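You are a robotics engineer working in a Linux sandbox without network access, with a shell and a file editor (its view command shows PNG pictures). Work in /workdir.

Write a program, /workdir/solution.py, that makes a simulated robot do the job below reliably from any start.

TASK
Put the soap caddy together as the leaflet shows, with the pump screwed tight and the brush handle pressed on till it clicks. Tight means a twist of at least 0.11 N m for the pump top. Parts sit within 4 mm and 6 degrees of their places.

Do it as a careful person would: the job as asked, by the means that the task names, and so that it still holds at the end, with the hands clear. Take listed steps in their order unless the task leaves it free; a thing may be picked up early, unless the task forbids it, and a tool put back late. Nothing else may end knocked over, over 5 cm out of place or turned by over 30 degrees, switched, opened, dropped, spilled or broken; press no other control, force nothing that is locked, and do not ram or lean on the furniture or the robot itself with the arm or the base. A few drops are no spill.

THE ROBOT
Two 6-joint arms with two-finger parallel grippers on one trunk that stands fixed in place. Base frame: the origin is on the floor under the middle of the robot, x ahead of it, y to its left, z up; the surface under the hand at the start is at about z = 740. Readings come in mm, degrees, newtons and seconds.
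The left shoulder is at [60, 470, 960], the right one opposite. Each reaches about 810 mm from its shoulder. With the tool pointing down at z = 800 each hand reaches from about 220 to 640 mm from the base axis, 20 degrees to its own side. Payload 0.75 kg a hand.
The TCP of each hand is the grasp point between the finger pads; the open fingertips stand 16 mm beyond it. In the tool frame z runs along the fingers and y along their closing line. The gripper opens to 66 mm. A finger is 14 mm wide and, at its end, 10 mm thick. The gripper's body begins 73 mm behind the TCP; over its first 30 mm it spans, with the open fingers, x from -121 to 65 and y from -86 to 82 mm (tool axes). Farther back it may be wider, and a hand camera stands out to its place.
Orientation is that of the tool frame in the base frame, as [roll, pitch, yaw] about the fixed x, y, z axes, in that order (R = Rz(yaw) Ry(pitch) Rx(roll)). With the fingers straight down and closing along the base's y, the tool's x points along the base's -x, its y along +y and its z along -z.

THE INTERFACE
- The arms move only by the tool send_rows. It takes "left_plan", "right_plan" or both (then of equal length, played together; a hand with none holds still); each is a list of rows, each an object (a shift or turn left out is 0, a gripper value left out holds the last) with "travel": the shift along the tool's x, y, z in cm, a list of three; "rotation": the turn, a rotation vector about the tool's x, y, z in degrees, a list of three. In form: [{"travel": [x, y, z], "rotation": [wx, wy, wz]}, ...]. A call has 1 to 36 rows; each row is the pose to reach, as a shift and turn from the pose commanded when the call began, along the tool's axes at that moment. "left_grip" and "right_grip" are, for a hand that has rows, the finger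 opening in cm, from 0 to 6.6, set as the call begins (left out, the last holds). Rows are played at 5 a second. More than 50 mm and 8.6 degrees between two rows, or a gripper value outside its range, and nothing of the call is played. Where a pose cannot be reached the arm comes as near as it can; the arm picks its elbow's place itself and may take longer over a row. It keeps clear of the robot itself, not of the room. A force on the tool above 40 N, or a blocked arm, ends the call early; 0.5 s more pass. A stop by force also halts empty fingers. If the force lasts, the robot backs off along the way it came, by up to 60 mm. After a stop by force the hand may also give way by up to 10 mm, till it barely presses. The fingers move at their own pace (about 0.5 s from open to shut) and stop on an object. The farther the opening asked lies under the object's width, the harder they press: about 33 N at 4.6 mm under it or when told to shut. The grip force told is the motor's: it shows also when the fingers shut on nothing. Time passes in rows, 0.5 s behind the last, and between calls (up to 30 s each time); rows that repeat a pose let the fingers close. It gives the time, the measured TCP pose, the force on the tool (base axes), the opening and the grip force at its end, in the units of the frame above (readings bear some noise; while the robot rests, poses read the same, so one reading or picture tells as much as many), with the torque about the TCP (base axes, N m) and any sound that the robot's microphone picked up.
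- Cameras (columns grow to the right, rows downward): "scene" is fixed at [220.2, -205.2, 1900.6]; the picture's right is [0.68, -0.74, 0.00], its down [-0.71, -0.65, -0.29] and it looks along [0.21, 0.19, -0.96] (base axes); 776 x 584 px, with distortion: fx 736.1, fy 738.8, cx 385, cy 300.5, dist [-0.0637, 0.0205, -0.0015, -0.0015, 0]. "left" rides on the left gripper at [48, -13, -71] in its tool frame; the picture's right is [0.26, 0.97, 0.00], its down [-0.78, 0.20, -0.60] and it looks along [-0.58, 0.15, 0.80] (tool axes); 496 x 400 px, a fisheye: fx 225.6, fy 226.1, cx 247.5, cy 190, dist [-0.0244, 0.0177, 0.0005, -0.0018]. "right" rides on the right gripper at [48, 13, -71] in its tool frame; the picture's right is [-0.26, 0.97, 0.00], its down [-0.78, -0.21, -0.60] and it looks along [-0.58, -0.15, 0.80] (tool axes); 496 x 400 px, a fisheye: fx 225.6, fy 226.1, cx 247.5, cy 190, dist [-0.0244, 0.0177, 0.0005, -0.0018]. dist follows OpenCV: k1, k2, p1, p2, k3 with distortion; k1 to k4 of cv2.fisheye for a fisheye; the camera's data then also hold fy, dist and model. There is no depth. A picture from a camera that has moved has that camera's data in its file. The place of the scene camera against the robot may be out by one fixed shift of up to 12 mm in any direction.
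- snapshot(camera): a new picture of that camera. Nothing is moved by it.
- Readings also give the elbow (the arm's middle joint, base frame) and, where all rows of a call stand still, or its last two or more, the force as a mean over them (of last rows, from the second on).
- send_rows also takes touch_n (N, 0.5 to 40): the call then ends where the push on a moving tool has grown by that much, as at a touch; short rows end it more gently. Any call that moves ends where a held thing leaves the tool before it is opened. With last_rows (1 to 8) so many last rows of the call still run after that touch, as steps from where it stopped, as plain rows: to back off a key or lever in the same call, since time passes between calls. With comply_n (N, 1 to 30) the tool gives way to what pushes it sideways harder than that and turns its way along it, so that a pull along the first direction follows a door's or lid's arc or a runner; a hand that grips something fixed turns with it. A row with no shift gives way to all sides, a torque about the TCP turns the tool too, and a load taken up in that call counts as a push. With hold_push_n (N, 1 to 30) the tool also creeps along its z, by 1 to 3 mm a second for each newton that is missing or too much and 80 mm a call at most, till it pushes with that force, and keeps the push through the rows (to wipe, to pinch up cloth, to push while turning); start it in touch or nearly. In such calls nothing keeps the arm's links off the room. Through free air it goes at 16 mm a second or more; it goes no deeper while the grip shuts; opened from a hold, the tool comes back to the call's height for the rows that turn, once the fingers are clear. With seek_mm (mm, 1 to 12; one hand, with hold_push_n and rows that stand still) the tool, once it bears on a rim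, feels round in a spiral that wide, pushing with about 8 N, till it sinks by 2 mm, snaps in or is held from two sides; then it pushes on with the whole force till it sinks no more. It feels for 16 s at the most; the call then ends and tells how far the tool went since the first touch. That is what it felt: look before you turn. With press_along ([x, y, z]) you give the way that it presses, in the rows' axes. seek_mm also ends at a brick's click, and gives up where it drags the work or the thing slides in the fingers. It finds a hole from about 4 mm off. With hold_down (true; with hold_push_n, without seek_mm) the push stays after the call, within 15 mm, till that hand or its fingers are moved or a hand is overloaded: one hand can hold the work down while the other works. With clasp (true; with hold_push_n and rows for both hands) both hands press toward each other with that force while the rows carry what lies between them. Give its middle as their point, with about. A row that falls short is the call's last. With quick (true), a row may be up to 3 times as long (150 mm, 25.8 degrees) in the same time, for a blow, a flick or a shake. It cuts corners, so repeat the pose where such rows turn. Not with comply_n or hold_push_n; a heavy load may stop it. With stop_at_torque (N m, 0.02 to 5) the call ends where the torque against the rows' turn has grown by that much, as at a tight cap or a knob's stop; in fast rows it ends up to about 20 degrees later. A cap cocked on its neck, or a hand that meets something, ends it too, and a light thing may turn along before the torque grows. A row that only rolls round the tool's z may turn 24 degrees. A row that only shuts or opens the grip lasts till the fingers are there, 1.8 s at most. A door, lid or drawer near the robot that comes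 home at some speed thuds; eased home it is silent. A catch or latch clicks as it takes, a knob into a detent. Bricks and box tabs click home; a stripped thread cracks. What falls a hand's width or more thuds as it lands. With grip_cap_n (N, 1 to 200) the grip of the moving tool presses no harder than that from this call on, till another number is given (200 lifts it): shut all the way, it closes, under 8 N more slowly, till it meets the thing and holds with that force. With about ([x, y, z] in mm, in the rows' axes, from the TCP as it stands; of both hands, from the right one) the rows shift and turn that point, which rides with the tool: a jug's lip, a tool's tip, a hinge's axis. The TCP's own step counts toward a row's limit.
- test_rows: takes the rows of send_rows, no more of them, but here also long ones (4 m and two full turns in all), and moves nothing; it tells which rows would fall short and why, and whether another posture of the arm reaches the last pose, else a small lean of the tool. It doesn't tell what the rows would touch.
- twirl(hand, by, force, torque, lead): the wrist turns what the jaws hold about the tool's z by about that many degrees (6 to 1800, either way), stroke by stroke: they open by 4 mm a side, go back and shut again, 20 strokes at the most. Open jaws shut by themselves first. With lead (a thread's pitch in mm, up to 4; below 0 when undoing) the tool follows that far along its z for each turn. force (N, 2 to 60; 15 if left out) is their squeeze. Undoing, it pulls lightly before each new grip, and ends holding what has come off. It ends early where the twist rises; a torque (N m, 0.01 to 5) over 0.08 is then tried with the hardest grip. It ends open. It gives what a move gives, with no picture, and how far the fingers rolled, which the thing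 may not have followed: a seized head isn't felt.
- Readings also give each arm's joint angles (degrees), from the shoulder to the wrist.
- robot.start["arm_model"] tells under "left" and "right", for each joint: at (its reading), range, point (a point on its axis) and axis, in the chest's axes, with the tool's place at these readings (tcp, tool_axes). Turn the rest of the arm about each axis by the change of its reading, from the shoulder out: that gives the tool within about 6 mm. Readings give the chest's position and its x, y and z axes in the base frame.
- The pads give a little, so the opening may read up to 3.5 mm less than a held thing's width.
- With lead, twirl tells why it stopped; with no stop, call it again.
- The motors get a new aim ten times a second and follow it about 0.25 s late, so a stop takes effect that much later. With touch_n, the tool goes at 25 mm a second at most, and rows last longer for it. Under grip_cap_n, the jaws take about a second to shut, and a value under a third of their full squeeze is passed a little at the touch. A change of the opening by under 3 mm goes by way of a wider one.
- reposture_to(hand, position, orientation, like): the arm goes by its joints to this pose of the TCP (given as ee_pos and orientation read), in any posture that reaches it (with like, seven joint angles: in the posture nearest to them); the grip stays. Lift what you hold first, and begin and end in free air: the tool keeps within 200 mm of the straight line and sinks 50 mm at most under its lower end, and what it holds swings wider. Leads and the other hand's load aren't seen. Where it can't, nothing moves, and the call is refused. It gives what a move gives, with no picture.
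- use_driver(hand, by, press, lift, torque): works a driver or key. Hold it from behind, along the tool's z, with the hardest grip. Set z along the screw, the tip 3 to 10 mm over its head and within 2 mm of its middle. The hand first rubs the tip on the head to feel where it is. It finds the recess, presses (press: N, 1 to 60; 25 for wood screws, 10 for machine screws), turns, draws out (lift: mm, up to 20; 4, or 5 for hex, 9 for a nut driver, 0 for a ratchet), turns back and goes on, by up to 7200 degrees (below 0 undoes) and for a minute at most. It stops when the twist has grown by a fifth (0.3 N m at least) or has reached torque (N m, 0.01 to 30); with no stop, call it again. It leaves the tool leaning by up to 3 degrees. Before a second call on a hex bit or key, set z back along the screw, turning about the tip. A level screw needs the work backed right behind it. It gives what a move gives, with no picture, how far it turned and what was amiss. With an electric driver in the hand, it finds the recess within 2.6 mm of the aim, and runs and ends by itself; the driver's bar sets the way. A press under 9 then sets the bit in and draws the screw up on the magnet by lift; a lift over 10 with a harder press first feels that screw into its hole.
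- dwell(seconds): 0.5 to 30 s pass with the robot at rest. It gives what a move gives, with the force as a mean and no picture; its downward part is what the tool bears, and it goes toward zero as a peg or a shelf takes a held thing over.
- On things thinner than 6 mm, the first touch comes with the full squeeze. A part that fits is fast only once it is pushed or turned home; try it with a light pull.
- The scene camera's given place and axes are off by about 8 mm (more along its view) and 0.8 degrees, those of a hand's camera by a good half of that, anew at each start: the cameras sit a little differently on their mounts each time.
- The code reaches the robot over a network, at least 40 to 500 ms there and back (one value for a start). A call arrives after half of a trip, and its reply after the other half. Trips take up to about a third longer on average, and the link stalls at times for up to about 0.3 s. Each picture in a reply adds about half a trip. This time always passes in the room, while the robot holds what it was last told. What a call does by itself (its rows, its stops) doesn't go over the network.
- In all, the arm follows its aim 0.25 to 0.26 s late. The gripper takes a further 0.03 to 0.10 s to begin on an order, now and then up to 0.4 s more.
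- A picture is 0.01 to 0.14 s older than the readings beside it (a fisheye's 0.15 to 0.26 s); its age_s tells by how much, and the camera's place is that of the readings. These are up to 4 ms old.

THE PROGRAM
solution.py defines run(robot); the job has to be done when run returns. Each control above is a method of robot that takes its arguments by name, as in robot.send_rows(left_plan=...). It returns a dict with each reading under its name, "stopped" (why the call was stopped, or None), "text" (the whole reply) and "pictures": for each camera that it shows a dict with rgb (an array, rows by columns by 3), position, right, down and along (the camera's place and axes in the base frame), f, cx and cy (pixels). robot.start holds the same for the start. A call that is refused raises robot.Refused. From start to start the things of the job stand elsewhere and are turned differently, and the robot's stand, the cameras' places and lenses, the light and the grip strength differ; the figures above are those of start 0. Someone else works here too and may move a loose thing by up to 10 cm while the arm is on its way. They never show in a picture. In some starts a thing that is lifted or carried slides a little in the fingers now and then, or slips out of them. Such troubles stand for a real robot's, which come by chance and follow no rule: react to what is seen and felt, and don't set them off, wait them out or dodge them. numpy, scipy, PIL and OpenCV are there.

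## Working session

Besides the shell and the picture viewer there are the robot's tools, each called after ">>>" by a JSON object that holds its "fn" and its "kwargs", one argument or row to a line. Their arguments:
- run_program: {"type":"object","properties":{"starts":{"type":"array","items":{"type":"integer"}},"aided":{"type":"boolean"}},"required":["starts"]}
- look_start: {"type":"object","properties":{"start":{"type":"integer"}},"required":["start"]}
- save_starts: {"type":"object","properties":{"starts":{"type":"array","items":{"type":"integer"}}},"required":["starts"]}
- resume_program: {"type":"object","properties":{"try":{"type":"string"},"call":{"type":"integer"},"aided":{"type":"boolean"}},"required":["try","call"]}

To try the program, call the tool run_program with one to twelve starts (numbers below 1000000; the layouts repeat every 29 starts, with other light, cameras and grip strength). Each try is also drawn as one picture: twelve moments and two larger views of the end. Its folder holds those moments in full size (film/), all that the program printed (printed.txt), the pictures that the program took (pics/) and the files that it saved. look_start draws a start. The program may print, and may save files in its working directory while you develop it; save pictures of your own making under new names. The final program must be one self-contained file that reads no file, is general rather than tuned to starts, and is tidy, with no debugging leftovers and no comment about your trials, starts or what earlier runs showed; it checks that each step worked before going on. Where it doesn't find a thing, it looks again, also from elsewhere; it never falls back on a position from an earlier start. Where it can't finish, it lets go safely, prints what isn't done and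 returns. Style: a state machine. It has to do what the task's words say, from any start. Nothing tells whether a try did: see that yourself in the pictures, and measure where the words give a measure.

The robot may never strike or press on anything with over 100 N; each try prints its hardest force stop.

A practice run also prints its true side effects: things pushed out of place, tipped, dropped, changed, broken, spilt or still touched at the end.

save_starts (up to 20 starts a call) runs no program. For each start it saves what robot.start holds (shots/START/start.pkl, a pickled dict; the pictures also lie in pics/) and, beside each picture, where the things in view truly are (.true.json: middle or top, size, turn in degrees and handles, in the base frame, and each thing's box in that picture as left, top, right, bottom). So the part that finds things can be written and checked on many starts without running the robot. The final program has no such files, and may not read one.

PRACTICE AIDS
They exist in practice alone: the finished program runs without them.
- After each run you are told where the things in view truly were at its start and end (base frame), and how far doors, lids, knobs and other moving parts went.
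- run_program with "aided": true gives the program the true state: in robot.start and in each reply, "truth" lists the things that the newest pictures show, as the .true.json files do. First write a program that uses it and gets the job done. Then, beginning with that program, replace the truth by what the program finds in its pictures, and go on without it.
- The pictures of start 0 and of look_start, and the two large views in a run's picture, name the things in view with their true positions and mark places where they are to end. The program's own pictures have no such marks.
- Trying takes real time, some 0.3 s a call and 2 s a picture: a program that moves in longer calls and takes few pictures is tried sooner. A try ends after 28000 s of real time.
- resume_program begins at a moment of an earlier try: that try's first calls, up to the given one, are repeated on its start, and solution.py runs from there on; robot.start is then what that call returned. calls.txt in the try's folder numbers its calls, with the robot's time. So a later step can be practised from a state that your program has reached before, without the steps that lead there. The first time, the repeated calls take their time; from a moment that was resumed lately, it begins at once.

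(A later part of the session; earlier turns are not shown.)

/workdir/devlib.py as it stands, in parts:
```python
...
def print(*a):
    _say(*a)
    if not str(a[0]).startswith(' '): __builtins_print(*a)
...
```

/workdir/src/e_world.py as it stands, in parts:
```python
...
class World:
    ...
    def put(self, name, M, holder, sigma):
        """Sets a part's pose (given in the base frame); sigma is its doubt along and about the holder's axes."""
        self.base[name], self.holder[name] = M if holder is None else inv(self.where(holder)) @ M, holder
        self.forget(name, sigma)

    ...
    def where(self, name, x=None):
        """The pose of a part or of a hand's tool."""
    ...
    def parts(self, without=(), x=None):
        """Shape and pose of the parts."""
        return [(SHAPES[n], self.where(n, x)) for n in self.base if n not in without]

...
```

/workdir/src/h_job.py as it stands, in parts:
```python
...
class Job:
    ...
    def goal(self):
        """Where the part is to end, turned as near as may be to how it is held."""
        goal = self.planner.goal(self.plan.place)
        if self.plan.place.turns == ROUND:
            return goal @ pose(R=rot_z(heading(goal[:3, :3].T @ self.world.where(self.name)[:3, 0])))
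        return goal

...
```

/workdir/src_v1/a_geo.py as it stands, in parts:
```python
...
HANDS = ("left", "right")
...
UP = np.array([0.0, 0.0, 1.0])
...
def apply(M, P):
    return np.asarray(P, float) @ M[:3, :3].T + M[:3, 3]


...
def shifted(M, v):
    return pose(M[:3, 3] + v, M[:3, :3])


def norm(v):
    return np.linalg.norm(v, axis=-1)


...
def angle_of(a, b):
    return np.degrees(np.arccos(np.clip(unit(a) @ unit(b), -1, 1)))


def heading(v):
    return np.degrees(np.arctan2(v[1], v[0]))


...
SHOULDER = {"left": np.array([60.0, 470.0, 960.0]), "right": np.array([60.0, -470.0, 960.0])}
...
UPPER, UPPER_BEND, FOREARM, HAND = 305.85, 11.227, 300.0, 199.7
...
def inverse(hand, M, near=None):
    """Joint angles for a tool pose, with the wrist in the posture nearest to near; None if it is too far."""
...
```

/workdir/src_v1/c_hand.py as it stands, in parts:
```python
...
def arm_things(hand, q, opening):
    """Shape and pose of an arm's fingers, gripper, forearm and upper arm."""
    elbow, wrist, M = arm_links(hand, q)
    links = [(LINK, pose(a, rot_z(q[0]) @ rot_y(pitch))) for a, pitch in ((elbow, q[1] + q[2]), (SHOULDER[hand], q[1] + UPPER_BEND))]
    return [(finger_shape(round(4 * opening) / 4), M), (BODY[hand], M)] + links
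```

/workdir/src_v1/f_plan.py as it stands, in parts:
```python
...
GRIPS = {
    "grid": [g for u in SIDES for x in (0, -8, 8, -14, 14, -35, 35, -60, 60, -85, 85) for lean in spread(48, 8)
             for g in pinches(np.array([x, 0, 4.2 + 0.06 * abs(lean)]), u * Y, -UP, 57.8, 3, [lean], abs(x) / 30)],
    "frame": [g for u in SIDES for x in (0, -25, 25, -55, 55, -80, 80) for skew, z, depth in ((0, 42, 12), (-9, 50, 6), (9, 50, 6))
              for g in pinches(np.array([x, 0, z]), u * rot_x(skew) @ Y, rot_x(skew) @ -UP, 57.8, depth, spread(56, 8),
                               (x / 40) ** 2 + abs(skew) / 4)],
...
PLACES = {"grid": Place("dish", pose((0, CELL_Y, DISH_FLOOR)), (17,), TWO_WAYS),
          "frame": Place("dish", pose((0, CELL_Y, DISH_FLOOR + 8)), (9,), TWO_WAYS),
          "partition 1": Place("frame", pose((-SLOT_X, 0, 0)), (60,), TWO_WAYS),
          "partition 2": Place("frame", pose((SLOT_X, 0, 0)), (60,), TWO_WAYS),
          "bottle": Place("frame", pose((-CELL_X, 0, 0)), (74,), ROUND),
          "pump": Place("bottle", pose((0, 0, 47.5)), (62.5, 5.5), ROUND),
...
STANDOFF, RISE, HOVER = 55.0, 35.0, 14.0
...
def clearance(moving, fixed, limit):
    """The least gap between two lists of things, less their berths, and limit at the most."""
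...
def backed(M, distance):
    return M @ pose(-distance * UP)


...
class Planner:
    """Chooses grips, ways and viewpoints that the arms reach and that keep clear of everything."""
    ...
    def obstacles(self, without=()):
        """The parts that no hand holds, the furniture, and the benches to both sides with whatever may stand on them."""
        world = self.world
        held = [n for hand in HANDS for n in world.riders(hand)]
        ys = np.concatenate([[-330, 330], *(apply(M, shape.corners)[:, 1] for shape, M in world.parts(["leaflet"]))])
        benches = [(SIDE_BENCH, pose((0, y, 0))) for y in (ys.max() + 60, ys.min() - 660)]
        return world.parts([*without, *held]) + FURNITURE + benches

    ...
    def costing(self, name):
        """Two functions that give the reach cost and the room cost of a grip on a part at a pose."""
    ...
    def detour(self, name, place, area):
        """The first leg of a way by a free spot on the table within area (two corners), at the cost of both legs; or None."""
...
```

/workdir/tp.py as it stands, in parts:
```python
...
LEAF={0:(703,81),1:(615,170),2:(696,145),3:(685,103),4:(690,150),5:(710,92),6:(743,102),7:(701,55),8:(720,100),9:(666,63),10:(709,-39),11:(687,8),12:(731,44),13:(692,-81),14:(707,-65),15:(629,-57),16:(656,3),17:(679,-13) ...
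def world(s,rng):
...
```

```bash
cd /workdir && ls runs | tail -8 && cat dv.py ov.py rd.py tp.py && grep -v "arrive\|look" runs/028_start9/trace.txt 2>/dev/null | cut -c1-200 | head -150
```

```text
024_start8
025_start8
026_start8
027_start8
028_start12
028_start3
028_start7
028_start9
import sys,pickle,json,time
sys.path.insert(0,'/workdir/src')
from b_shape import *
np.set_printoptions(precision=2,suppress=True,linewidth=200)
NAME={'bamboo grid':'grid','brush handle':'handle','brush head':'head','caddy frame':'frame','cloth rail':'rail','drip dish':'dish','parts stand':'stand','pump top':'pump','soap bottle':'bottle','bamboo partition':'partition'}
def campose(p): return pose(p['position'],Rotation.from_matrix(np.array([p['right'],p['down'],p['along']]).T).as_matrix())
def things(s):
    seen={}
    for c in ['scene','left','right']:
        for t in json.load(open(f'/workdir/shots/{s}/pics/000_{c}.true.json'))['things']:
            if t['name'] in NAME and 'size' in t: seen[(t['name'],tuple(t['centre']))]=t
    return list(seen.values())
def start(s): return pickle.load(open(f'/workdir/shots/{s}/start.pkl','rb'))
from h_job import *
def read_q(r,h):
    q=np.array(r[h+'_joint angles'])[[0,1,3,4,5,6]]*JOINT_SIGN[h]
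    p=inverse(h,pose(r[h+'_ee_pos'],Rotation.from_euler('xyz',r[h+'_orientation'],degrees=True).as_matrix()),q)
    return p if p is not None and np.abs(p-q).max()<.5 else q
def feed(w,r):
    for h in HANDS: w.read(h,read_q(r,h),r[h+'_gripper_width'])
def overlay(w,view,names,f=2,crop=None):
    im=cv2.resize(view.cam['rgb'][...,::-1],None,fx=f,fy=f,interpolation=cv2.INTER_CUBIC)
    for n in names:
        e=w.edges(view,n,w.x,3)
        if not e.count: continue
        ok=e.support(np.zeros(6),.6).max(-1)>.25
        for u,m,k in zip((e.uv+.5)*f-.5,e.normal,ok):
            t=np.array([m[1],-m[0]])*1.5; cv2.line(im,tuple(np.round((u-t)*16).astype(int)),tuple(np.round((u+t)*16).astype(int)),(255,255,0) if k else (255,0,255),1,cv2.LINE_AA,4)
    if crop is not None: im=im[int(crop[1]*f):int(crop[3]*f),int(crop[0]*f):int(crop[2]*f)]
    return im
def tile(ims,nc,out='v/a.png'):
    H=max(i.shape[0] for i in ims); W=max(i.shape[1] for i in ims)
    ims=[cv2.copyMakeBorder(i,0,H-i.shape[0],0,W-i.shape[1],cv2.BORDER_CONSTANT) for i in ims]
    while len(ims)%nc: ims.append(ims[0]*0)
    cv2.imwrite('/workdir/'+out,np.vstack([np.hstack(ims[i:i+nc]) for i in range(0,len(ims),nc)]))
def load(run): return pickle.load(open(f'/workdir/runs/{run}/log.pkl','rb'))
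def rp(r,h): return pose(r[h+'_ee_pos'],Rotation.from_euler('xyz',r[h+'_orientation'],degrees=True).as_matrix())
SPOTS=[np.array([x,y]) for x in(330,510,690) for y in(-340,-170,0,170,340)]
def truth_err(w,truth):
    o={}
    for t in truth or []:
        n=NAME.get(t['name'])
        if n=='partition' and 'size' in t:
            c=[m for m in('partition 1','partition 2') if m in w.base]
            if c: n=min(c,key=lambda m:norm(apply(w.where(m),SHAPES[m].middle)-t['centre']))
        if n in w.base and 'size' in t: o[n]=apply(w.where(n),SHAPES[n].middle)-t['centre']
    return o
import io
class _U(pickle.Unpickler):
    def persistent_load(s,n): return globals().get(n)
def undump(b): return _U(io.BytesIO(b)).load()
def ck(run,n):
    import glob
    f=sorted(glob.glob(f'/workdir/runs/{run}/ck/{n}*'))[-1]
    return undump(open(f,'rb').read())[0]
def picfile(run,L,n):
    import glob
    ns=[e['n'] for e in L if e['name']=='snapshot']; k=ns.index(n)-len(ns)
    return [f for f in sorted(glob.glob(f'/workdir/runs/{run}/pics/*.png')) if '/000_' not in f][k]
def viewof(run,L,n,when='after'):
    e=[e for e in L if e['n']==n][0]; c=e['k']['camera']; cam=dict(e['r']['pictures'][c]); cam['rgb']=cv2.imread(picfile(run,L,n))[...,::-1].copy()
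    w=undump(e[when]); return w,w.view(c,cam)
# usage: ov.py run ncol scale n n n ... : overlays after each look
from dv import *
R=sys.argv[1]; nc=int(sys.argv[2]); f=float(sys.argv[3]); L=load(R)['log']; ims=[]
for a in sys.argv[4:]:
    when='before' if a.endswith('b') else 'after'; n=int(a.rstrip('br'))
    w,v=viewof(R,L,n,when)
    im=overlay(w,v,[] if a.endswith('r') else [m for m in w.base if m!='leaflet'],f)
    cv2.putText(im,a,(5,20),0,.7,(255,255,255),2); ims.append(im)
tile(ims,nc)
# usage: rd.py run hand from to : readings
from dv import *
R=sys.argv[1]; h=sys.argv[2]; L=load(R)['log']
np.set_printoptions(precision=1)
for e in L:
    if not int(sys.argv[3])<=e['n']<=int(sys.argv[4]) or e['r'] is None: continue
    r=e['r']
    if e['name']!='snapshot':
        rows=e['k'].get(h+'_plan',[])
        print(e['n'],e['name'][:5],len(rows),np.r_[np.array(rows[-1]['travel'])*10,rows[-1]['rotation']] if rows else '',{k:v for k,v in e['k'].items() if 'plan' not in k} or '',r[h+'_ee_pos'],r[h+'_orientation'],'F',r[h+'_wrist_force'],'q',joints_read(r,h),r[h+'_gripper_width'],r['stopped'] or '', [l for l in r['text'].split('\n') if ':' not in l or 'sound' in l or 'heard' in l] or '')
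    else:
        t={NAME[t['name']]:t['centre'] for t in r.get('truth',[]) if t['name'] in NAME and 'centre' in t}
        print(e['n'],e['k']['camera'],{k:t[k] for k in sys.argv[5:] if k in t}, {k:v for k,v in truth_err(undump(e['after']),r.get('truth')).items() if k in sys.argv[5:]} if 'after' in e else '')
from dv import *
LEAF={0:(703,81),1:(615,170),2:(696,145),3:(685,103),4:(690,150),5:(710,92),6:(743,102),7:(701,55),8:(720,100),9:(666,63),10:(709,-39),11:(687,8),12:(731,44),13:(692,-81),14:(707,-65),15:(629,-57),16:(656,3),17:(679,-13),18:(705,50),19:(684,7),20:(739,141),21:(757,-138),22:(653,82),23:(657,2),24:(641,161),25:(608,95),26:(661,94),27:(705,-2),28:(716,36)}
def world(s,rng):
    d=start(s); w=World(d['pictures']['scene'])
    for h in HANDS: w.read(h,PARK[h],66)
    T=things(s)+(things(s+29) if s<11 else []); P=[t for t in T if NAME[t['name']]=='partition']
    w.put('leaflet',pose((*LEAF[s],740),rot_z(-90)),None,[1]*6)
    for t in T:
        n=NAME[t['name']]
        if n=='partition': continue
        M=resting(n,RESTS[n][0][rng.integers(len(RESTS[n][0]))],np.array(t['centre'][:2]),t['yaw'] if n!='pump' else rng.uniform(0,360))
        if n=='pump' and t['centre'][2]>762: M[2,3]+=8
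        w.put(n,M,None,[1]*6)
    if 'stand' not in w.base:
        c=np.mean([t['centre'] for t in P],0)[:2]; R=rot_z(P[0]['yaw']); w.put('stand',pose((*(c+27.5*R[:2,0]),740),R),None,[1]*6)
    for i,sl in enumerate(STAND_SLOTS): w.put(f'partition {i+1}',w.where('stand')@sl,'stand',[1]*6)
    return w
def desc(p,w,n):
    if p is None: return 'NONE'
    M=w.where(n)@p.grip.tool
    return f'{p.hand[0]}{p.cost:.1f}/{angle_of(M[:3,2],-UP):.0f}'
if __name__=='__main__':
  for s in map(int,sys.argv[1:]):
    rng=np.random.default_rng(s); w=world(s,rng); pl=Planner(w); o=[]; t=time.time()
    c=np.vstack([apply(M,sh.corners)[:,:2] for sh,M in w.parts(['leaflet'])]); area=c.min(0),c.max(0)
    miss=[n for n in SHAPES if n not in w.base]
    if w.where('pump')[2,3]>770: keep=w.where('pump'); del w.base['pump']
    for n,place in PLACES.items():
        if n not in w.base:
            if n=='pump': w.put(n,resting(n,RESTS[n][0][0],keep[:2,3],rng.uniform(0,360)),None,[1]*6)
            else: o.append(n+' ?'); continue
        if place.holder not in w.base: continue
        p=pl.direct(n,place); o.append(f'{n[:4]} {desc(p,w,n)}')
        if (p is None or p.cost>6) and n in RESTS:
            p=pl.detour(n,place,area); o[-1]+=' '+desc(p,w,n)
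            if p: w.put(n,p.place.seat,None,[1]*6); o[-1]+=' '+desc(pl.direct(n,place),w,n)
        w.put(n,pl.goal(place),place.holder,[1]*6)
    print(s,' | '.join(o),f'{time.time()-t:.0f}s',miss or '',flush=True)
0 survey None t=0 real=0
3 calibrate None t=8 real=69
17 choose None t=83 real=124
17 approach grid t=83 real=126 left cost 2.0 z [ 0.  0. -1.] at [ 0.   0.  17.7] to dish
21 grip grid t=93 real=137
  at grip [ 0.2 -1.1  1.2  0.4  0.3 -0.1] tip 740.0838866197427 [-3.4  3.2  3.7]
  width 56.7 of 57.8 [-1.6  0.2  1.6  0.1 -0.2 -0.3] 23.1
26 lift grid t=104 real=145
  slid [  0.4  -0.    1.3   0.2   0.2 179.8]
28 carry grid t=106 real=149
29 watch grid t=112 real=153
30 insert grid t=123 real=170
  hover [ 0.9 -1.3 21.8  0.3 -0.3  0.2] [0.4 0.3 0.2 0.3 0.2 0.2]
  settled [-0.1  0.2 20.4 -0.1 -0.2 -0.2]
  entered [-0.5  0.1 10.6  0.   0.1 -0. ]
  down [-0.2  0.1  1.3  0.1  0.1 -0.1] [-1.2  2.   2.3] {"left joints allow a turn about the tool's z of"}
  pressed [ 0.4  0.1  0.3  0.2 -0.1 -0.1] [ 0.5 -1.1  0.7] []
  seen [-0.2 -0.1  0.   0.2  1.3 -0.1]
44 release grid t=142 real=198
47 check grid t=149 real=202
  placed grid [-0.   0.  -1.3  1.2  0.9 -0.3]
49 choose grid t=149 real=207
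49 approach frame t=149 real=209 left cost 1.4 z [ 0.  0. -1.] at [ 0.   0.  46.5] to dish
53 grip frame t=159 real=220
  at grip [ 1.5 -1.6  1.3  0.6  0.2 -0. ] tip 768.5756551332881 [-2.5  0.6  1.7]
  width 57.4 of 57.8 [ 1.5 -1.2  1.4  0.5  0.2 -0. ] 23.1
58 lift frame t=171 real=227
  slid [ -1.6  -0.3   1.9   0.3   0.5 180. ]
60 carry frame t=173 real=232
61 watch frame t=180 real=239
62 insert frame t=185 real=248
  hover [-1.5  1.8 14.7  0.2  0.2 -0.2] [0.4 0.5 0.4 0.2 0.2 0.3]
  settled [-0.5  0.5 11.4  0.   0.1 -0.1]
  entered [ 0.6  0.2  2.6 -0.2 -0.1 -0. ]
  down [ 0.4  0.3  0.5 -0.2  0.  -0. ] [-0.1 -1.   1. ] {"left joints allow a turn about the tool's z of"}
  pressed [ 0.7  0.5 -0.3 -0.1 -0.1 -0. ] [-0.6  0.9 -0.3] []
  seen [ 0.8  0.2 -0.3 -0.  -0.1  0. ]
76 release frame t=204 real=291
79 check frame t=211 real=298
  placed frame [ 0.9 -0.7 -2.3  0.7  0.4  0.1]
81 choose frame t=211 real=302
81 approach partition 1 t=211 real=304 right cost 4.1 z [ 0.   0.5 -0.9] at [ 0.  -4.2 59.4] to frame
86 grip partition 1 t=230 real=325
  at grip [ 0.8  0.9  0.5 -0.1 -0.3  0. ] tip 792.2221738271769 [-4.9 -3.4  0.6]
  width 4.5 of 5 [ 0.3  0.8  0.6 -0.1 -0.2 -0.1] 22.5
89 lift partition 1 t=237 real=330
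  slid [-0.1 -2.5 -0.5 -1.5  0.7 -0.3]
91 carry partition 1 t=239 real=333
93 watch partition 1 t=248 real=342
94 insert partition 1 t=258 real=356
  hover [ 1.1 -0.6 58.4 -0.3 -0.1 -0.3] [0.3 0.3 0.2 0.2 0.2 0.2]
  settled [ 1.2  0.1 63.7  0.1 -0.1  0.2]
  entered [-2.2  0.9 57.7  0.2  0.5  0.2]
  down [-0.   0.8  0.4  0.3  0.1 -0.2] [-1.4 -7.8  1.4] {"right joints allow a turn about the tool's z of"}
  pressed [-0.4  1.1  0.4  0.5  0.2 -0.4] [1.1 4.7 4. ] []
  seen [-1.   0.2  0.3  0.1  0.8 -0.7]
108 release partition 1 t=279 real=388
111 check partition 1 t=286 real=393
  placed partition 1 [-2.1  0.7  1.   0.3  1.2 -0.3]
113 choose partition 1 t=286 real=397
113 approach partition 2 t=286 real=397 right cost 1.5 z [ 0.   0.3 -0.9] at [ 0.  -2.9 60. ] to frame
117 grip partition 2 t=296 real=406
  at grip [ 1.3 -0.4  0.6  0.1  0.2  0.1] tip 791.1962618108959 [-5.3 -4.1  1.2]
  width 4.4 of 5 [-0.7  0.5  0.6 -0.2 -0.2  0.1] 23.4
120 lift partition 2 t=303 real=410
  slid [-0.2 -0.7  0.3 -0.6  0.3 -0.3]
122 carry partition 2 t=305 real=413
123 watch partition 2 t=310 real=419
124 insert partition 2 t=316 real=427
  hover [-1.4  0.4 64.  -0.1  0.2 -0. ] [0.2 0.3 0.2 0.2 0.2 0.3]
  settled [-0.5  0.3 63.2  0.   0.2 -0.1]
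  entered [-0.5 -0.6 54.  -0.2  0.2  0.1]
  down [ 0.1  0.   1.2  0.   0.2 -0.1] [-0.5  0.6  3.5] {"right joints allow a turn about the tool's z of"}
  pressed [ 0.3  0.1  1.1  0.   0.1 -0.1] [0.7 2.5 3.3] []
  seen [-0.1  0.8  0.9  0.3  0.2 -0.1]
136 release partition 2 t=334 real=453
139 check partition 2 t=340 real=458
  placed partition 2 [ 0.   1.   0.4  0.4  0.4 -0.1]
141 choose partition 2 t=340 real=462
141 approach bottle t=340 real=463 right cost 1.8 z [ 0.4  0.4 -0.9] at [-3.  -3.  80.4] to frame
145 grip bottle t=350 real=470
  at grip [ 0.1  0.4  0.3 -0.1  0.   0.3] tip 805.7020170329474 [-2.9 -2.5  1.5]
  width 48.2 of 48.6 [-1.   0.9  0.8  0.   0.   0. ] 22.4
148 lift bottle t=356 real=474
  slid [-0.9 -0.9  0.2  0.  -0.   0. ]
150 carry bottle t=358 real=477
152 watch bottle t=367 real=484
153 insert bottle t=375 real=494
  hover [ 0.2 -2.6 77.9 -0.3  0.1  0. ] [0.3 0.3 0.3 0.2 0.2 1.6]
  settled [ 0.7 -0.6 76.4 -0.   0.   0. ]
  entered [ 2.5 -0.3 69.7  0.1 -0.4  0. ]
  down [ 0.2 -0.7  2.5 -0.   0.1  0. ] [-2.9 -6.3  2.2] {"right joints allow a turn about the tool's z of"}
  pressed [-0.5 -0.7  2.5 -0.1  0.3  0. ] [1.1 2.2 2.1] []
  seen [-1.8 -1.8  0.5 -0.4  0.5  0. ]
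165 release bottle t=391 real=516
168 check bottle t=397 real=522
  placed bottle [-3.6 -2.1  1.7 -1.3  1.2  0. ]
170 choose bottle t=397 real=525
170 approach pump t=397 real=532 right cost 4.8 z [1.  0.  0.2] at [-6.4  0.  64.9] to None
174 grip pump t=415 real=545
  at grip [-0.9 -0.6  0.6 -0.1  0.   0.1] tip 743.2547902870118 [-4.9 -5.1  4. ]
  width 28.9 of 29.5 [-0.5 -0.2  1.1 -0.1  0.   0. ] 23.2
178 lift pump t=422 real=551
  slid [-0.7 -1.6 -1.  -1.1 -0.8  1.2]
180 carry pump t=424 real=554
181 insert pump t=431 real=561
  down [-0.2  0.2 -0.3  0.3  0.1 -0. ] [0.  0.1 4.9] {"right joints allow a turn about the tool's z of"}
  pressed [-0.   0.  -0.2  0.2  0.1 -0. ] [-2.1 -2.3 13.2] []
  seen [-0.6  0.  -0.7  0.1  0.2  0. ]
187 release pump t=436 real=572
190 check pump t=442 real=577
  placed pump [-1.8 -2.9 -1.   0.4  0.9 -0.8]
192 choose pump t=442 real=580
192 approach pump t=442 real=581 right cost 1.9 z [ 0.9  0.2 -0.3] at [-5.9 -1.6 68.2] to bottle
196 grip pump t=449 real=588
  at grip [-0.6 -0.8 -1.1 -0.1 -0.1  0.3] tip 748.9574333187408 [ 4.4  4.7 -2.4]
  width 28.8 of 29.5 [-0.3 -0.5 -0.7 -0.  -0.1  0.2] 22.8
201 lift pump t=460 real=595
  slid [ 1.6 -0.1 -0.2 -0.3  0.1 -0.2]
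203 carry pump t=462 real=598
204 watch pump t=469 real=606
205 insert pump t=474 real=614
  hover [-0.5 -2.2 66.6 -0.4 -0.1 -0. ] [0.6 0.3 0.3 0.4 0.4 1.5]
  settled [-0.9 -1.1 65.2  0.1  0.1 -0. ]
  entered [-1.2 -1.1 56.3  0.  -0.1  0. ]
  hover [-1.8  0.   7.1  0.4  0.5 -0. ] [0.7 0.4 0.4 0.4 0.4 1.4]
  settled [-0.1 -1.7  9.  -0.1 -0.3 -0. ]
  entered [-0.4 -0.5 -0.9 -0.   0.1  0. ]
  down [-0.4 -0.4 -0.8  0.1  0.1 -0. ] [ 0.8 -0.5 -1.1] {"right joints allow a turn about the tool's z of"}
  pressed [-0.3  0.5 -1.4  0.4  0.  -0. ] [-0.4 -1.2  9.1] []
  seen [ 0.6  1.6 -1.   0.7 -0.5  0. ]
227 release pump t=509 real=660
230 check pump t=516 real=665
  placed pump [ 0.6  2.1 -0.7  1.8 -0.5  0. ]
232 wind pump t=516 real=669
```

```bash
cd /workdir && export OMP_NUM_THREADS=1 OPENBLAS_NUM_THREADS=1 && (python tp.py $(seq 0 2 28) > v/tp_a.txt 2>&1 & python tp.py $(seq 1 2 27) > v/tp_b.txt 2>&1; wait); sort -n v/tp_a.txt v/tp_b.txt
```

```text
0 grid l3.8/24 | fram l1.4/0 | part r1.9/30 | part r1.3/10 | bott r1.7/20 | pump NONE NONE | head r3.0/0 | hand r2.4/30 | rail l5.2/8 11s 
1 grid l2.7/24 | fram l1.4/0 | part r6.5/31 | part r1.9/30 | bott l1.9/30 | pump l4.7/13 | head r4.8/10 | hand r1.7/0 | rail l7.2/35 l9.7/2 l7.0/35 20s 
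2 grid l2.3/8 | fram l1.4/0 | part NONE | part r6.8/40 | bott l2.3/40 | pump NONE NONE | head r3.1/0 | hand l2.4/20 | rail l5.1/8 8s 
3 grid l6.3/24 NONE | fram l1.4/0 | part r6.5/41 | part r2.2/30 | bott r2.5/40 | pump NONE NONE | head r3.0/0 | hand r1.7/0 | rail l5.2/8 16s 
4 grid r2.1/8 | fram l1.5/16 | part r0.9/0 | part r0.9/0 | bott r1.1/0 | pump l3.0/13 | head r3.0/0 | hand r1.7/0 | rail NONE NONE 21s 
5 grid NONE r9.7/24 r2.8/16 | fram l1.4/0 | part r4.3/40 | part r1.3/20 | bott r1.8/30 | pump NONE NONE | head r3.0/0 | hand r1.7/0 | rail l5.2/8 18s 
6 grid NONE NONE | fram l1.5/8 | part r6.0/40 | part r2.0/30 | bott l2.0/30 | pump l2.2/28 | head r3.9/5 | hand r6.0/50 r8.8/50 r1.9/10 | rail l5.2/8 19s 
7 grid l2.5/16 | fram l1.5/16 | part r9.4/50 | part r2.7/40 | bott l1.7/20 | pump r2.8/8 | head r3.0/0 | hand l2.4/30 | rail l5.2/8 9s 
8 grid l1.9/8 | fram l1.4/0 | part r6.8/40 | part r4.6/31 | bott l1.1/0 | pump l6.1/8 l3.1/3 l2.1/18 | head r4.1/10 | hand l1.7/0 | rail l7.1/35 NONE 32s 
9 grid l1.9/8 | fram l1.4/0 | part r4.6/30 | part r1.5/20 | bott r1.8/30 | pump r4.2/38 | head r3.0/0 | hand l1.9/10 | rail l7.2/35 l9.7/2 l7.1/35 20s 
10 grid NONE NONE | fram l1.4/8 | part r1.3/20 | part r1.1/10 | bott r1.3/10 | pump NONE NONE | head r3.0/0 | hand r1.7/0 | rail l5.1/8 14s 
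11 grid r8.0/40 NONE | fram l1.4/0 | part r5.4/30 | part r1.4/20 | bott r1.8/30 | pump NONE NONE | head r3.0/0 | hand r1.7/0 | rail l5.2/8 17s 
12 grid NONE r11.5/24 r5.7/40 | fram l1.5/16 | part r6.3/40 | part r1.8/30 | bott l1.9/30 | pump r2.8/8 | head r3.1/0 | hand r1.9/0 | rail l5.2/8 12s 
13 grid r2.5/16 | fram l2.0/24 | part r1.1/10 | part r1.0/0 | bott r1.1/0 | pump r4.1/15 | head r3.0/0 | hand r1.7/0 | rail NONE NONE 9s 
14 grid r2.8/24 | fram l1.6/24 | part r1.3/20 | part r1.1/10 | bott r1.1/0 | pump r3.8/22 | head r3.0/0 | hand r1.7/0 | rail NONE NONE 19s 
15 grid l2.6/8 | fram l1.4/0 | part r1.0/0 | part r0.9/0 | bott r1.3/10 | pump NONE r3.8/3 r1.6/28 | head r3.0/0 | hand r2.2/20 | rail l8.4/35 l10.5/2 l8.2/35 25s 
16 grid l3.8/24 | fram l1.4/0 | part r1.1/10 | part r1.1/10 | bott r1.7/20 | pump r4.3/28 | head r3.0/0 | hand r1.7/0 | rail l5.5/8 10s 
17 grid r3.1/24 | fram l1.4/0 | part r6.5/50 | part r3.1/40 | bott r1.7/20 | pump l5.3/17 | head r3.0/0 | hand r1.9/10 | rail l5.5/8 10s 
18 grid r2.1/0 | fram l1.4/0 | part r1.3/20 | part r1.1/10 | bott r1.6/20 | pump l5.8/49 | head r3.0/0 | hand r1.7/0 | rail l5.1/8 11s 
19 grid l2.1/8 | fram l1.4/8 | part NONE | part r3.6/50 | bott l1.7/20 | pump l2.7/38 | head r3.2/0 | hand r2.1/20 | rail l5.2/8 9s 
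20 grid NONE NONE | fram l1.5/0 | part r3.9/50 | part r2.7/40 | bott r2.2/40 | pump r1.9/18 | head r3.0/0 | hand r1.8/0 | rail l5.4/8 14s 
21 grid NONE r11.3/24 r3.8/32 | fram l8.8/33 l10.5/33 l1.8/32 | part r3.3/40 | part r2.0/30 | bott r1.3/10 | pump r3.9/18 | head r3.0/0 | hand r1.8/0 | rail NONE NONE 28s 
22 grid l3.4/24 | fram l1.4/0 | part r1.1/10 | part r1.0/0 | bott r1.3/10 | pump l2.1/28 | head r3.0/0 | hand r1.7/0 | rail NONE NONE 12s 
23 grid r2.5/16 | fram l1.4/0 | part r1.1/10 | part r1.1/0 | bott r1.3/10 | pump NONE NONE | head r3.0/0 | hand r1.7/0 | rail NONE NONE 13s 
24 grid l1.9/0 | fram l1.4/0 | part r6.0/40 | part r1.5/20 | bott l1.9/30 | pump r3.8/22 | head r3.2/0 | hand r1.9/10 | rail l5.2/8 11s 
25 grid l1.9/0 | fram l1.4/0 | part r4.2/40 | part r1.2/10 | bott r2.1/30 | pump NONE l7.1/12 l1.7/28 | head r3.0/0 | hand r1.7/0 | rail l5.8/8 28s 
26 grid l2.9/8 | fram l1.4/0 | part l7.2/50 | part r1.6/20 | bott l1.9/30 | pump l2.2/18 | head r3.0/0 | hand r1.7/0 | rail l7.1/35 l9.7/2 l7.0/35 26s 
27 grid l3.3/24 | fram l6.3/18 l7.7/18 l1.4/16 | part r1.3/20 | part r1.1/10 | bott r1.6/20 | pump r1.7/18 | head r3.0/0 | hand r1.7/0 | rail l5.4/8 26s 
28 grid l7.0/32 l7.5/32 l2.2/8 | fram l1.4/0 | part r6.6/31 | part r1.8/30 | bott r2.0/30 | pump NONE NONE | head r3.0/0 | hand r1.7/0 | rail l5.1/8 25s 
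```

```bash
cd /workdir && for s in 3 7; do grep -v "arrive \|look" runs/028_start$s/trace.txt | cut -c1-220 | tail -22; echo; done; ls runs/028_start3 runs/028_start3/film
```

```text
truth [([422.0, 78.0, 803.0], [200.0, 58.0, 60.0], 89.0)]
87 choose frame t=236 real=318
87 approach frame t=236 real=320 left cost 1.4 z [ 0.  0. -1.] at [ 0.   0.  46.5] to dish
approach frame the frame isn't where it was
89 recover frame t=244 real=326
   was at [424.7  77.7 740. ]
truth [([422.0, 78.0, 803.0], [200.0, 58.0, 60.0], 89.0)]
94 choose frame t=254 real=334
94 approach frame t=254 real=335 left cost 1.4 z [ 0.  0. -1.] at [ 0.   0.  46.5] to dish
approach frame the frame isn't where it was
96 recover frame t=260 real=340
   was at [424.7  77.6 740. ]
truth [([422.0, 78.0, 803.0], [200.0, 58.0, 60.0], 89.0)]
101 choose frame t=270 real=347
101 approach frame t=270 real=349 left cost 1.4 z [ 0.  0. -1.] at [ 0.   0.  46.5] to dish
approach frame the frame isn't where it was
103 recover frame t=277 real=355
   was at [424.8  77.4 740. ]
truth [([422.0, 78.0, 803.0], [200.0, 58.0, 60.0], 89.0)]
108 choose frame t=286 real=363
108 approach frame t=286 real=364 left cost 1.4 z [ 0.  0. -1.] at [ 0.   0.  46.5] to dish
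approach frame the frame isn't where it was

  File "solution.py", line 1527, in run
    state = state()
  File "solution.py", line 1874, in g
    return f(self)
  File "solution.py", line 1654, in carry
    self.rig.travel(self.hand, inverse(self.hand, self.over_seat(self.plan.place.entry + HOVER, self.planned_goal())))
    ~~~~~~~~~~~~~~~^^^^^^^^^^^^^^^^^^^^^^^^^^^^^^^^^^^^^^^^^^^^^^^^^^^^^^^^^^^^^^^^^^^^^^^^^^^^^^^^^^^^^^^^^^^^^^^^^^^
  File "solution.py", line 1484, in travel
    way = self.planner.route(hand, q, opening)
  File "solution.py", line 1244, in route
    ends = [(start, gap(start, 20)), (end, gap(end, 20))]
                                           ~~~^^^^^^^^^
  File "solution.py", line 1238, in gap
    things = arm_things(hand, q, opening)
  File "solution.py", line 461, in arm_things
    elbow, wrist, M = arm_links(hand, q)
                      ~~~~~~~~~^^^^^^^^^
  File "solution.py", line 136, in arm_links
    base = rot_z(q[0])
                 ~^^^
TypeError: 'NoneType' object is not subscriptable


runs/028_start3:
calls.txt
ck
film
film.png
log.pkl
pics
printed.txt
solution.py
trace.txt

runs/028_start3/film:
00_0s.png
01_41s.png
02_59s.png
03_87s.png
04_109s.png
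05_135s.png
06_164s.png
07_186s.png
08_214s.png
09_253s.png
10_270s.png
11_294s.png
```

```bash
cd /workdir && python -c "
import cv2,numpy as np
ims=[cv2.imread(f'shots/{s}/pics/000_scene.png') for s in (6,20,13,22)]
cv2.imwrite('v/a.png',np.vstack([np.hstack(ims[:2]),np.hstack(ims[2:])]))"; cat runs/028_start3/printed.txt | tail -5
```

```text
truth [([422.0, 78.0, 803.0], [200.0, 58.0, 60.0], 89.0)]
approach frame the frame isn't where it was
truth [([422.0, 78.0, 803.0], [200.0, 58.0, 60.0], 89.0)]
approach frame the frame isn't where it was
calls 110 real 370 {'send_rows': 189, 'snapshot': 45} 11:15:28
```

View /workdir/v/a.png

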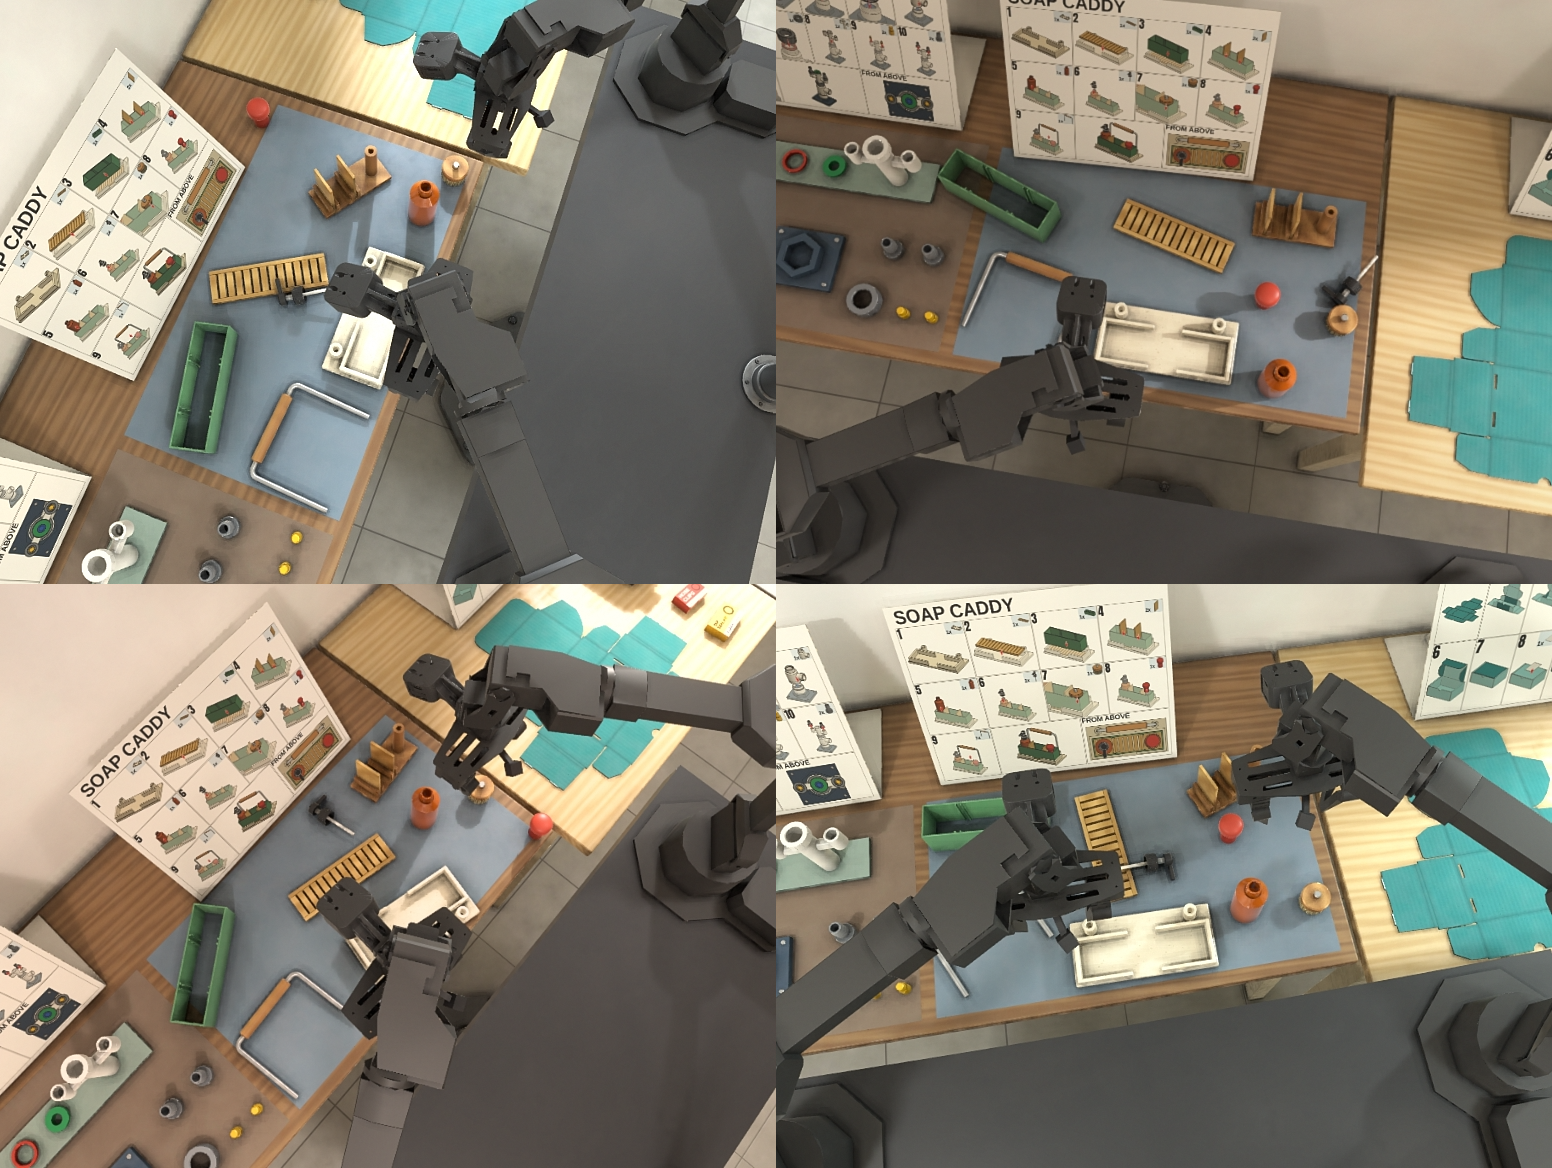

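```bash
cd /workdir && export OMP_NUM_THREADS=1 OPENBLAS_NUM_THREADS=1 && cat > t.py <<'E'
from tp import *
for s in (4,13,14,21,22,23,0):
    rng=np.random.default_rng(s); w=world(s,rng); pl=Planner(w)
    for n,place in PLACES.items():
        if n!='rail' and n in w.base: w.put(n,pl.goal(place),place.holder,[1]*6)
    reach,room=pl.costing('rail'); G=pl.goal(PLACES['rail']); print(s,'dish',w.where('dish')[:3,3],heading(w.where('dish')[:3,0]),'rail',w.where('rail')[:3,3], w.where('rail')[:3,2])
    for h in HANDS:
        o=[]
        for g in GRIPS['rail']:
            c=reach(h,G,g,40)
            if c<np.inf: o.append((c+g.cost,room(h,G,g,40),g))
        ok=sorted([(a+b,a,g) for a,b,g in o if b<np.inf],key=lambda t:t[0])
        print('  ',h,len(o),len(ok),[(round(c,1),tuple(np.round((G@g.tool)[:3,2],2).tolist())) for c,a,g in ok[:2]], 'max tilt',max([abs(g.tool[1,2]) for c,a,g in ok],default=0))
for s in (6,10,20,3,11,28,5,12,21):
    rng=np.random.default_rng(s); w=world(s,rng); M=w.where('grid')
    print(s,M[:3,3],round(heading(M[:3,0])),[round(min(norm(backed(M@g.tool,HAND)[:3,3]-SHOULDER[h]) for g in GRIPS['grid'])) for h in HANDS],'dish',w.where('dish')[:3,3])
E
python t.py
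```

```text
4 dish [334. -98. 740.] -79.0 rail [256.05 129.77 744.  ] [ 1.   -0.05  0.04]
   left 138 55 [(np.float64(1.3), (0.38, -0.27, -0.88)), (np.float64(1.3), (0.23, -0.3, -0.93))] max tilt 0.7697511313200572
   right 282 184 [(np.float64(0.8), (-0.17, -0.03, -0.98)), (np.float64(0.8), (0.0, 0.0, -1.0))] max tilt 0.984807753012208
13 dish [360. -88. 740.] 76.0 rail [319.12 179.97 744.  ] [1.   0.07 0.04]
   left 150 87 [(np.float64(1.2), (0.33, -0.08, -0.94)), (np.float64(1.4), (0.33, -0.08, -0.94))] max tilt 0.8830222215594891
   right 352 210 [(np.float64(0.5), (0.0, 0.0, -1.0)), (np.float64(0.5), (0.17, -0.04, -0.98))] max tilt 0.8830222215594891
14 dish [374. -97. 740.] -90.0 rail [379.27 189.75 744.  ] [ 0.98 -0.19  0.04]
   left 116 25 [(np.float64(1.6), (0.47, -0.34, -0.81)), (np.float64(1.7), (0.32, -0.34, -0.88))] max tilt 0.766044443118978
   right 259 173 [(np.float64(0.8), (-0.17, -0.0, -0.98)), (np.float64(0.8), (0.0, 0.0, -1.0))] max tilt 0.984807753012208
21 dish [422. -81. 740.] -90.0 rail [387.34 157.47 744.  ] [0.99 0.1  0.04]
   left 108 16 [(np.float64(1.6), (0.47, -0.34, -0.81)), (np.float64(2.0), (0.14, -0.57, -0.81))] max tilt 0.766044443118978
   right 207 131 [(np.float64(0.8), (0.17, 0.0, -0.98)), (np.float64(0.9), (0.0, 0.0, -1.0))] max tilt 0.984807753012208
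22 dish [309. -14. 740.] -91.0 rail [309.38 200.17 744.  ] [0.88 0.47 0.04]
   left 233 125 [(np.float64(0.5), (0.17, -0.0, -0.98)), (np.float64(0.6), (0.34, -0.01, -0.94))] max tilt 0.9396926207859083
   right 219 151 [(np.float64(0.8), (0.0, 0.0, -1.0)), (np.float64(0.9), (-0.17, 0.0, -0.98))] max tilt 0.9396926207859083
23 dish [316. -26. 740.] -95.0 rail [270.05 256.77 744.  ] [ 1.   -0.05  0.04]
   left 217 109 [(np.float64(0.6), (0.34, -0.03, -0.94)), (np.float64(0.6), (0.17, -0.02, -0.98))] max tilt 0.9396926207859083
   right 235 164 [(np.float64(0.8), (-0.17, 0.02, -0.98)), (np.float64(0.9), (0.0, 0.0, -1.0))] max tilt 0.9396926207859083
0 dish [365.   6. 740.] -100.0 rail [335.04 274.51 744.  ] [ 0.98 -0.17  0.04]
   left 227 108 [(np.float64(0.6), (0.17, -0.03, -0.98)), (np.float64(0.6), (0.34, -0.06, -0.94))] max tilt 0.984807753012208
   right 176 126 [(np.float64(1.5), (0.06, 0.34, -0.94)), (np.float64(1.6), (0.22, 0.31, -0.93))] max tilt 0.984807753012208
6 [605.  95. 740.] 30 [603, 560] dish [412.  93. 740.]
10 [566. -36. 740.] 168 [533, 558] dish [357. -39. 740.]
20 [607.  46. 740.] -105 [642, 564] dish [422.  29. 740.]
3 [547.  68. 740.] -94 [533, 559] dish [407.  53. 740.]
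11 [519.  64. 740.] 59 [603, 471] dish [362.  56. 740.]
28 [550.  27. 740.] 2 [519, 552] dish [362.  51. 740.]
5 [561.  19. 740.] -104 [604, 514] dish [387.  31. 740.]
12 [600. -13. 740.] -158 [658, 487] dish [418.  59. 740.]
21 [614. -12. 740.] -161 [652, 503] dish [422. -81. 740.]
```

```bash
cd /workdir && export OMP_NUM_THREADS=1 OPENBLAS_NUM_THREADS=1 && cat > t.py <<'E'
from tp import *
for s in (6,10,20,3,11,28):
    rng=np.random.default_rng(s); w=world(s,rng); pl=Planner(w); del w.base['pump']
    reach,room=pl.costing('grid'); M=w.where('grid'); print(s,M[:3,3],heading(M[:3,0]),'leaf',LEAF[s])
    names=[n for n in w.base if n!='grid']
    for h in HANDS:
        o=[]
        for g in GRIPS['grid']:
            T=M@g.tool; c=reach(h,M,g,RISE)
            if c<np.inf:
                r=room(h,M,g,RISE); why=''
                if r==np.inf:
                    for N,l in((T,0),(backed(T,STANDOFF),0),(shifted(T,RISE*UP),1)):
                        th=arm_things(h,inverse(h,N),g.opening)[:3]; th[0]=th[0][0],shifted(N,3*UP)
                        for i,t in enumerate(th):
                            for nm,ob in zip(names+['table','robot','b1','b2'],pl.obstacles(['grid'])):
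                                gp=clearance([t],[ob],5)
                                if gp<1: why+=f' {i}:{nm}{gp:.0f}'
                        why+=' |'
                o.append((c+g.cost,r,g.tool[0,3],angle_of(T[:3,2],-UP),why))
        for t in sorted(o)[:5]: print('   ',h,np.array(t[:4]),t[4])
E
python t.py
```

```text
6 [605.  95. 740.] 29.999999999999996 leaf (743, 102)
    right [  4.49    inf -95.03  48.  ]  1:dish-14 | | |
    right [  4.64    inf -95.03  48.  ]  1:dish-20 1:table-15 | | 1:dish-6 |
    right [  5.32    inf -93.68  40.  ]  1:dish-8 | | |
    right [  5.59    inf -93.68  40.  ]  1:dish-14 | | |
10 [566. -36. 740.] 168.0 leaf (709, -39)
    left [ 3.07  2.93 68.68 40.  ] 
    left [ 3.17   inf 68.68 40.  ]  1:dish-3 | | |
    left [ 3.27   inf 70.03 48.  ]  1:dish1 | | |
    left [ 3.27   inf 70.03 48.  ]  1:dish-13 1:table-15 | 1:dish-5 | |
    left [ 3.27  2.61 92.15 32.  ] 
    right [ 3.79   inf 92.15 32.  ]  1:dish0 | | |
    right [ 3.82  1.48 92.15 32.  ] 
    right [ 3.89   inf 68.68 40.  ]  1:dish-3 | | |
    right [ 3.89  3.06 68.68 40.  ] 
    right [ 3.96   inf 93.68 40.  ]  1:dish-9 | | |
20 [607.  46. 740.] -105.00000000000001 leaf (739, 141)
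    right [ 5.03   inf 95.03 48.  ]  1:handle-14 1:partition 1-8 1:partition 2-9 | | 1:handle-5 |
    right [ 5.06   inf 95.03 48.  ]  1:head-6 1:handle-19 1:partition 1-8 1:partition 2-9 1:table-15 | 1:head-7 | |
    right [ 5.51   inf 93.68 40.  ]  1:handle-9 1:partition 1-12 1:partition 2-2 | | |
    right [ 5.63   inf 93.68 40.  ]  1:handle-6 1:partition 1-12 1:partition 2-4 | | |
3 [547.  68. 740.] -94.0 leaf (685, 103)
    left [  1.3     inf -15.15  32.  ]  1:frame-5 | | |
    left [  1.32    inf -21.15  32.  ]  1:frame-9 | | |
    left [ 1.32   inf -8.68 40.  ]  1:frame-7 | | |
    left [ 1.32   inf -8.68 40.  ]  1:frame-14 | 1:frame-8 | 1:frame-8 |
    left [  1.35    inf -15.15  32.  ]  1:frame-9 | | |
    right [ 4.55   inf 93.68 40.  ]  1:bottle-14 1:partition 1-16 | 0:bottle-8 1:bottle-12 | 1:bottle-1 |
    right [ 4.62   inf 93.68 40.  ]  1:bottle-14 1:handle-13 1:partition 1-16 | 0:bottle-8 1:bottle-13 1:handle-5 | 1:bottle-3 |
    right [ 4.64   inf 95.03 48.  ]  1:bottle-25 1:handle-16 1:partition 1-12 1:partition 2-5 1:table-15 | 0:bottle-21 1:bottle-19 1:handle-24 | 1:bottle-12 1:handle-9 |
    right [ 4.65   inf 95.03 48.  ]  1:bottle-23 1:partition 1-12 1:partition 2-4 | 0:bottle-21 1:bottle-19 | 1:bottle-9 |
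    right [ 5.68   inf 70.03 48.  ]  1:bottle-9 1:partition 1-18 | 0:bottle-7 1:bottle-20 | 1:bottle1 1:partition 1-1 |
11 [519.  64. 740.] 59.00000000000001 leaf (687, 8)
    right [  0.99   2.93 -22.68  40.  ] 
    right [  1.1    2.93 -16.68  40.  ] 
    right [  1.38   2.61 -42.15  32.  ] 
    right [  1.39   1.53 -22.68  40.  ] 
    right [ 1.57  2.93 -8.68 40.  ] 
28 [550.  27. 740.] 2.0 leaf (716, 36)
    left [  1.68   2.93 -22.68  40.  ] 
    left [  1.73    inf -22.68  40.  ]  1:dish-15 | | |
    left [  1.76   2.93 -16.68  40.  ] 
    left [  1.8    2.61 -42.15  32.  ] 
    left [  1.82    inf -16.68  40.  ]  1:dish-15 | | |
    right [  3.82   2.93 -93.68  40.  ] 
    right [  3.84    inf -93.68  40.  ]  1:dish-14 | | |
    right [  3.9    2.61 -92.15  32.  ] 
    right [  3.99    inf -92.15  32.  ]  1:dish1 | | |
    right [  4.12    inf -68.68  40.  ]  1:dish0 | | |
```

```bash
cd /workdir && export OMP_NUM_THREADS=1 OPENBLAS_NUM_THREADS=1 && cat > t2.py <<'E'
from tp import *
for s in (4,13,22):
    rng=np.random.default_rng(s); w=world(s,rng); pl=Planner(w)
    c=np.vstack([apply(M,sh.corners)[:,:2] for sh,M in w.parts(['leaflet'])]); area=c.min(0),c.max(0)
    for n,place in PLACES.items():
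        if n!='rail' and n in w.base: w.put(n,pl.goal(place),place.holder,[1]*6)
    p=pl.detour('rail',PLACES['rail'],area); t,g,seats=pl.note
    print(s,area,len(t),len(g),len(seats),sorted(round(x[0],1) for x in seats)[:10]); print([(h[0],round(c,1),round(angle_of(k.tool[:3,2],-UP))) for c,h,k in g])
E
python t2.py
```

```text
4 (array([ 251.61, -410.61]), array([599.58, 267.47])) 21 1 232 [np.float64(4.9), np.float64(5.6), np.float64(7.1), np.float64(7.5), np.float64(8.1), np.float64(8.6), np.float64(8.6), np.float64(8.6), np.float64(8.8), np.float64(8.8)]
[('r', np.float64(3.1), 80)]
13 (array([ 280.28, -392.72]), array([660.03, 304.49])) 20 0 0 []
[]
22 (array([ 255.04, -321.56]), array([619.04, 334.52])) 20 0 0 []
[]
```

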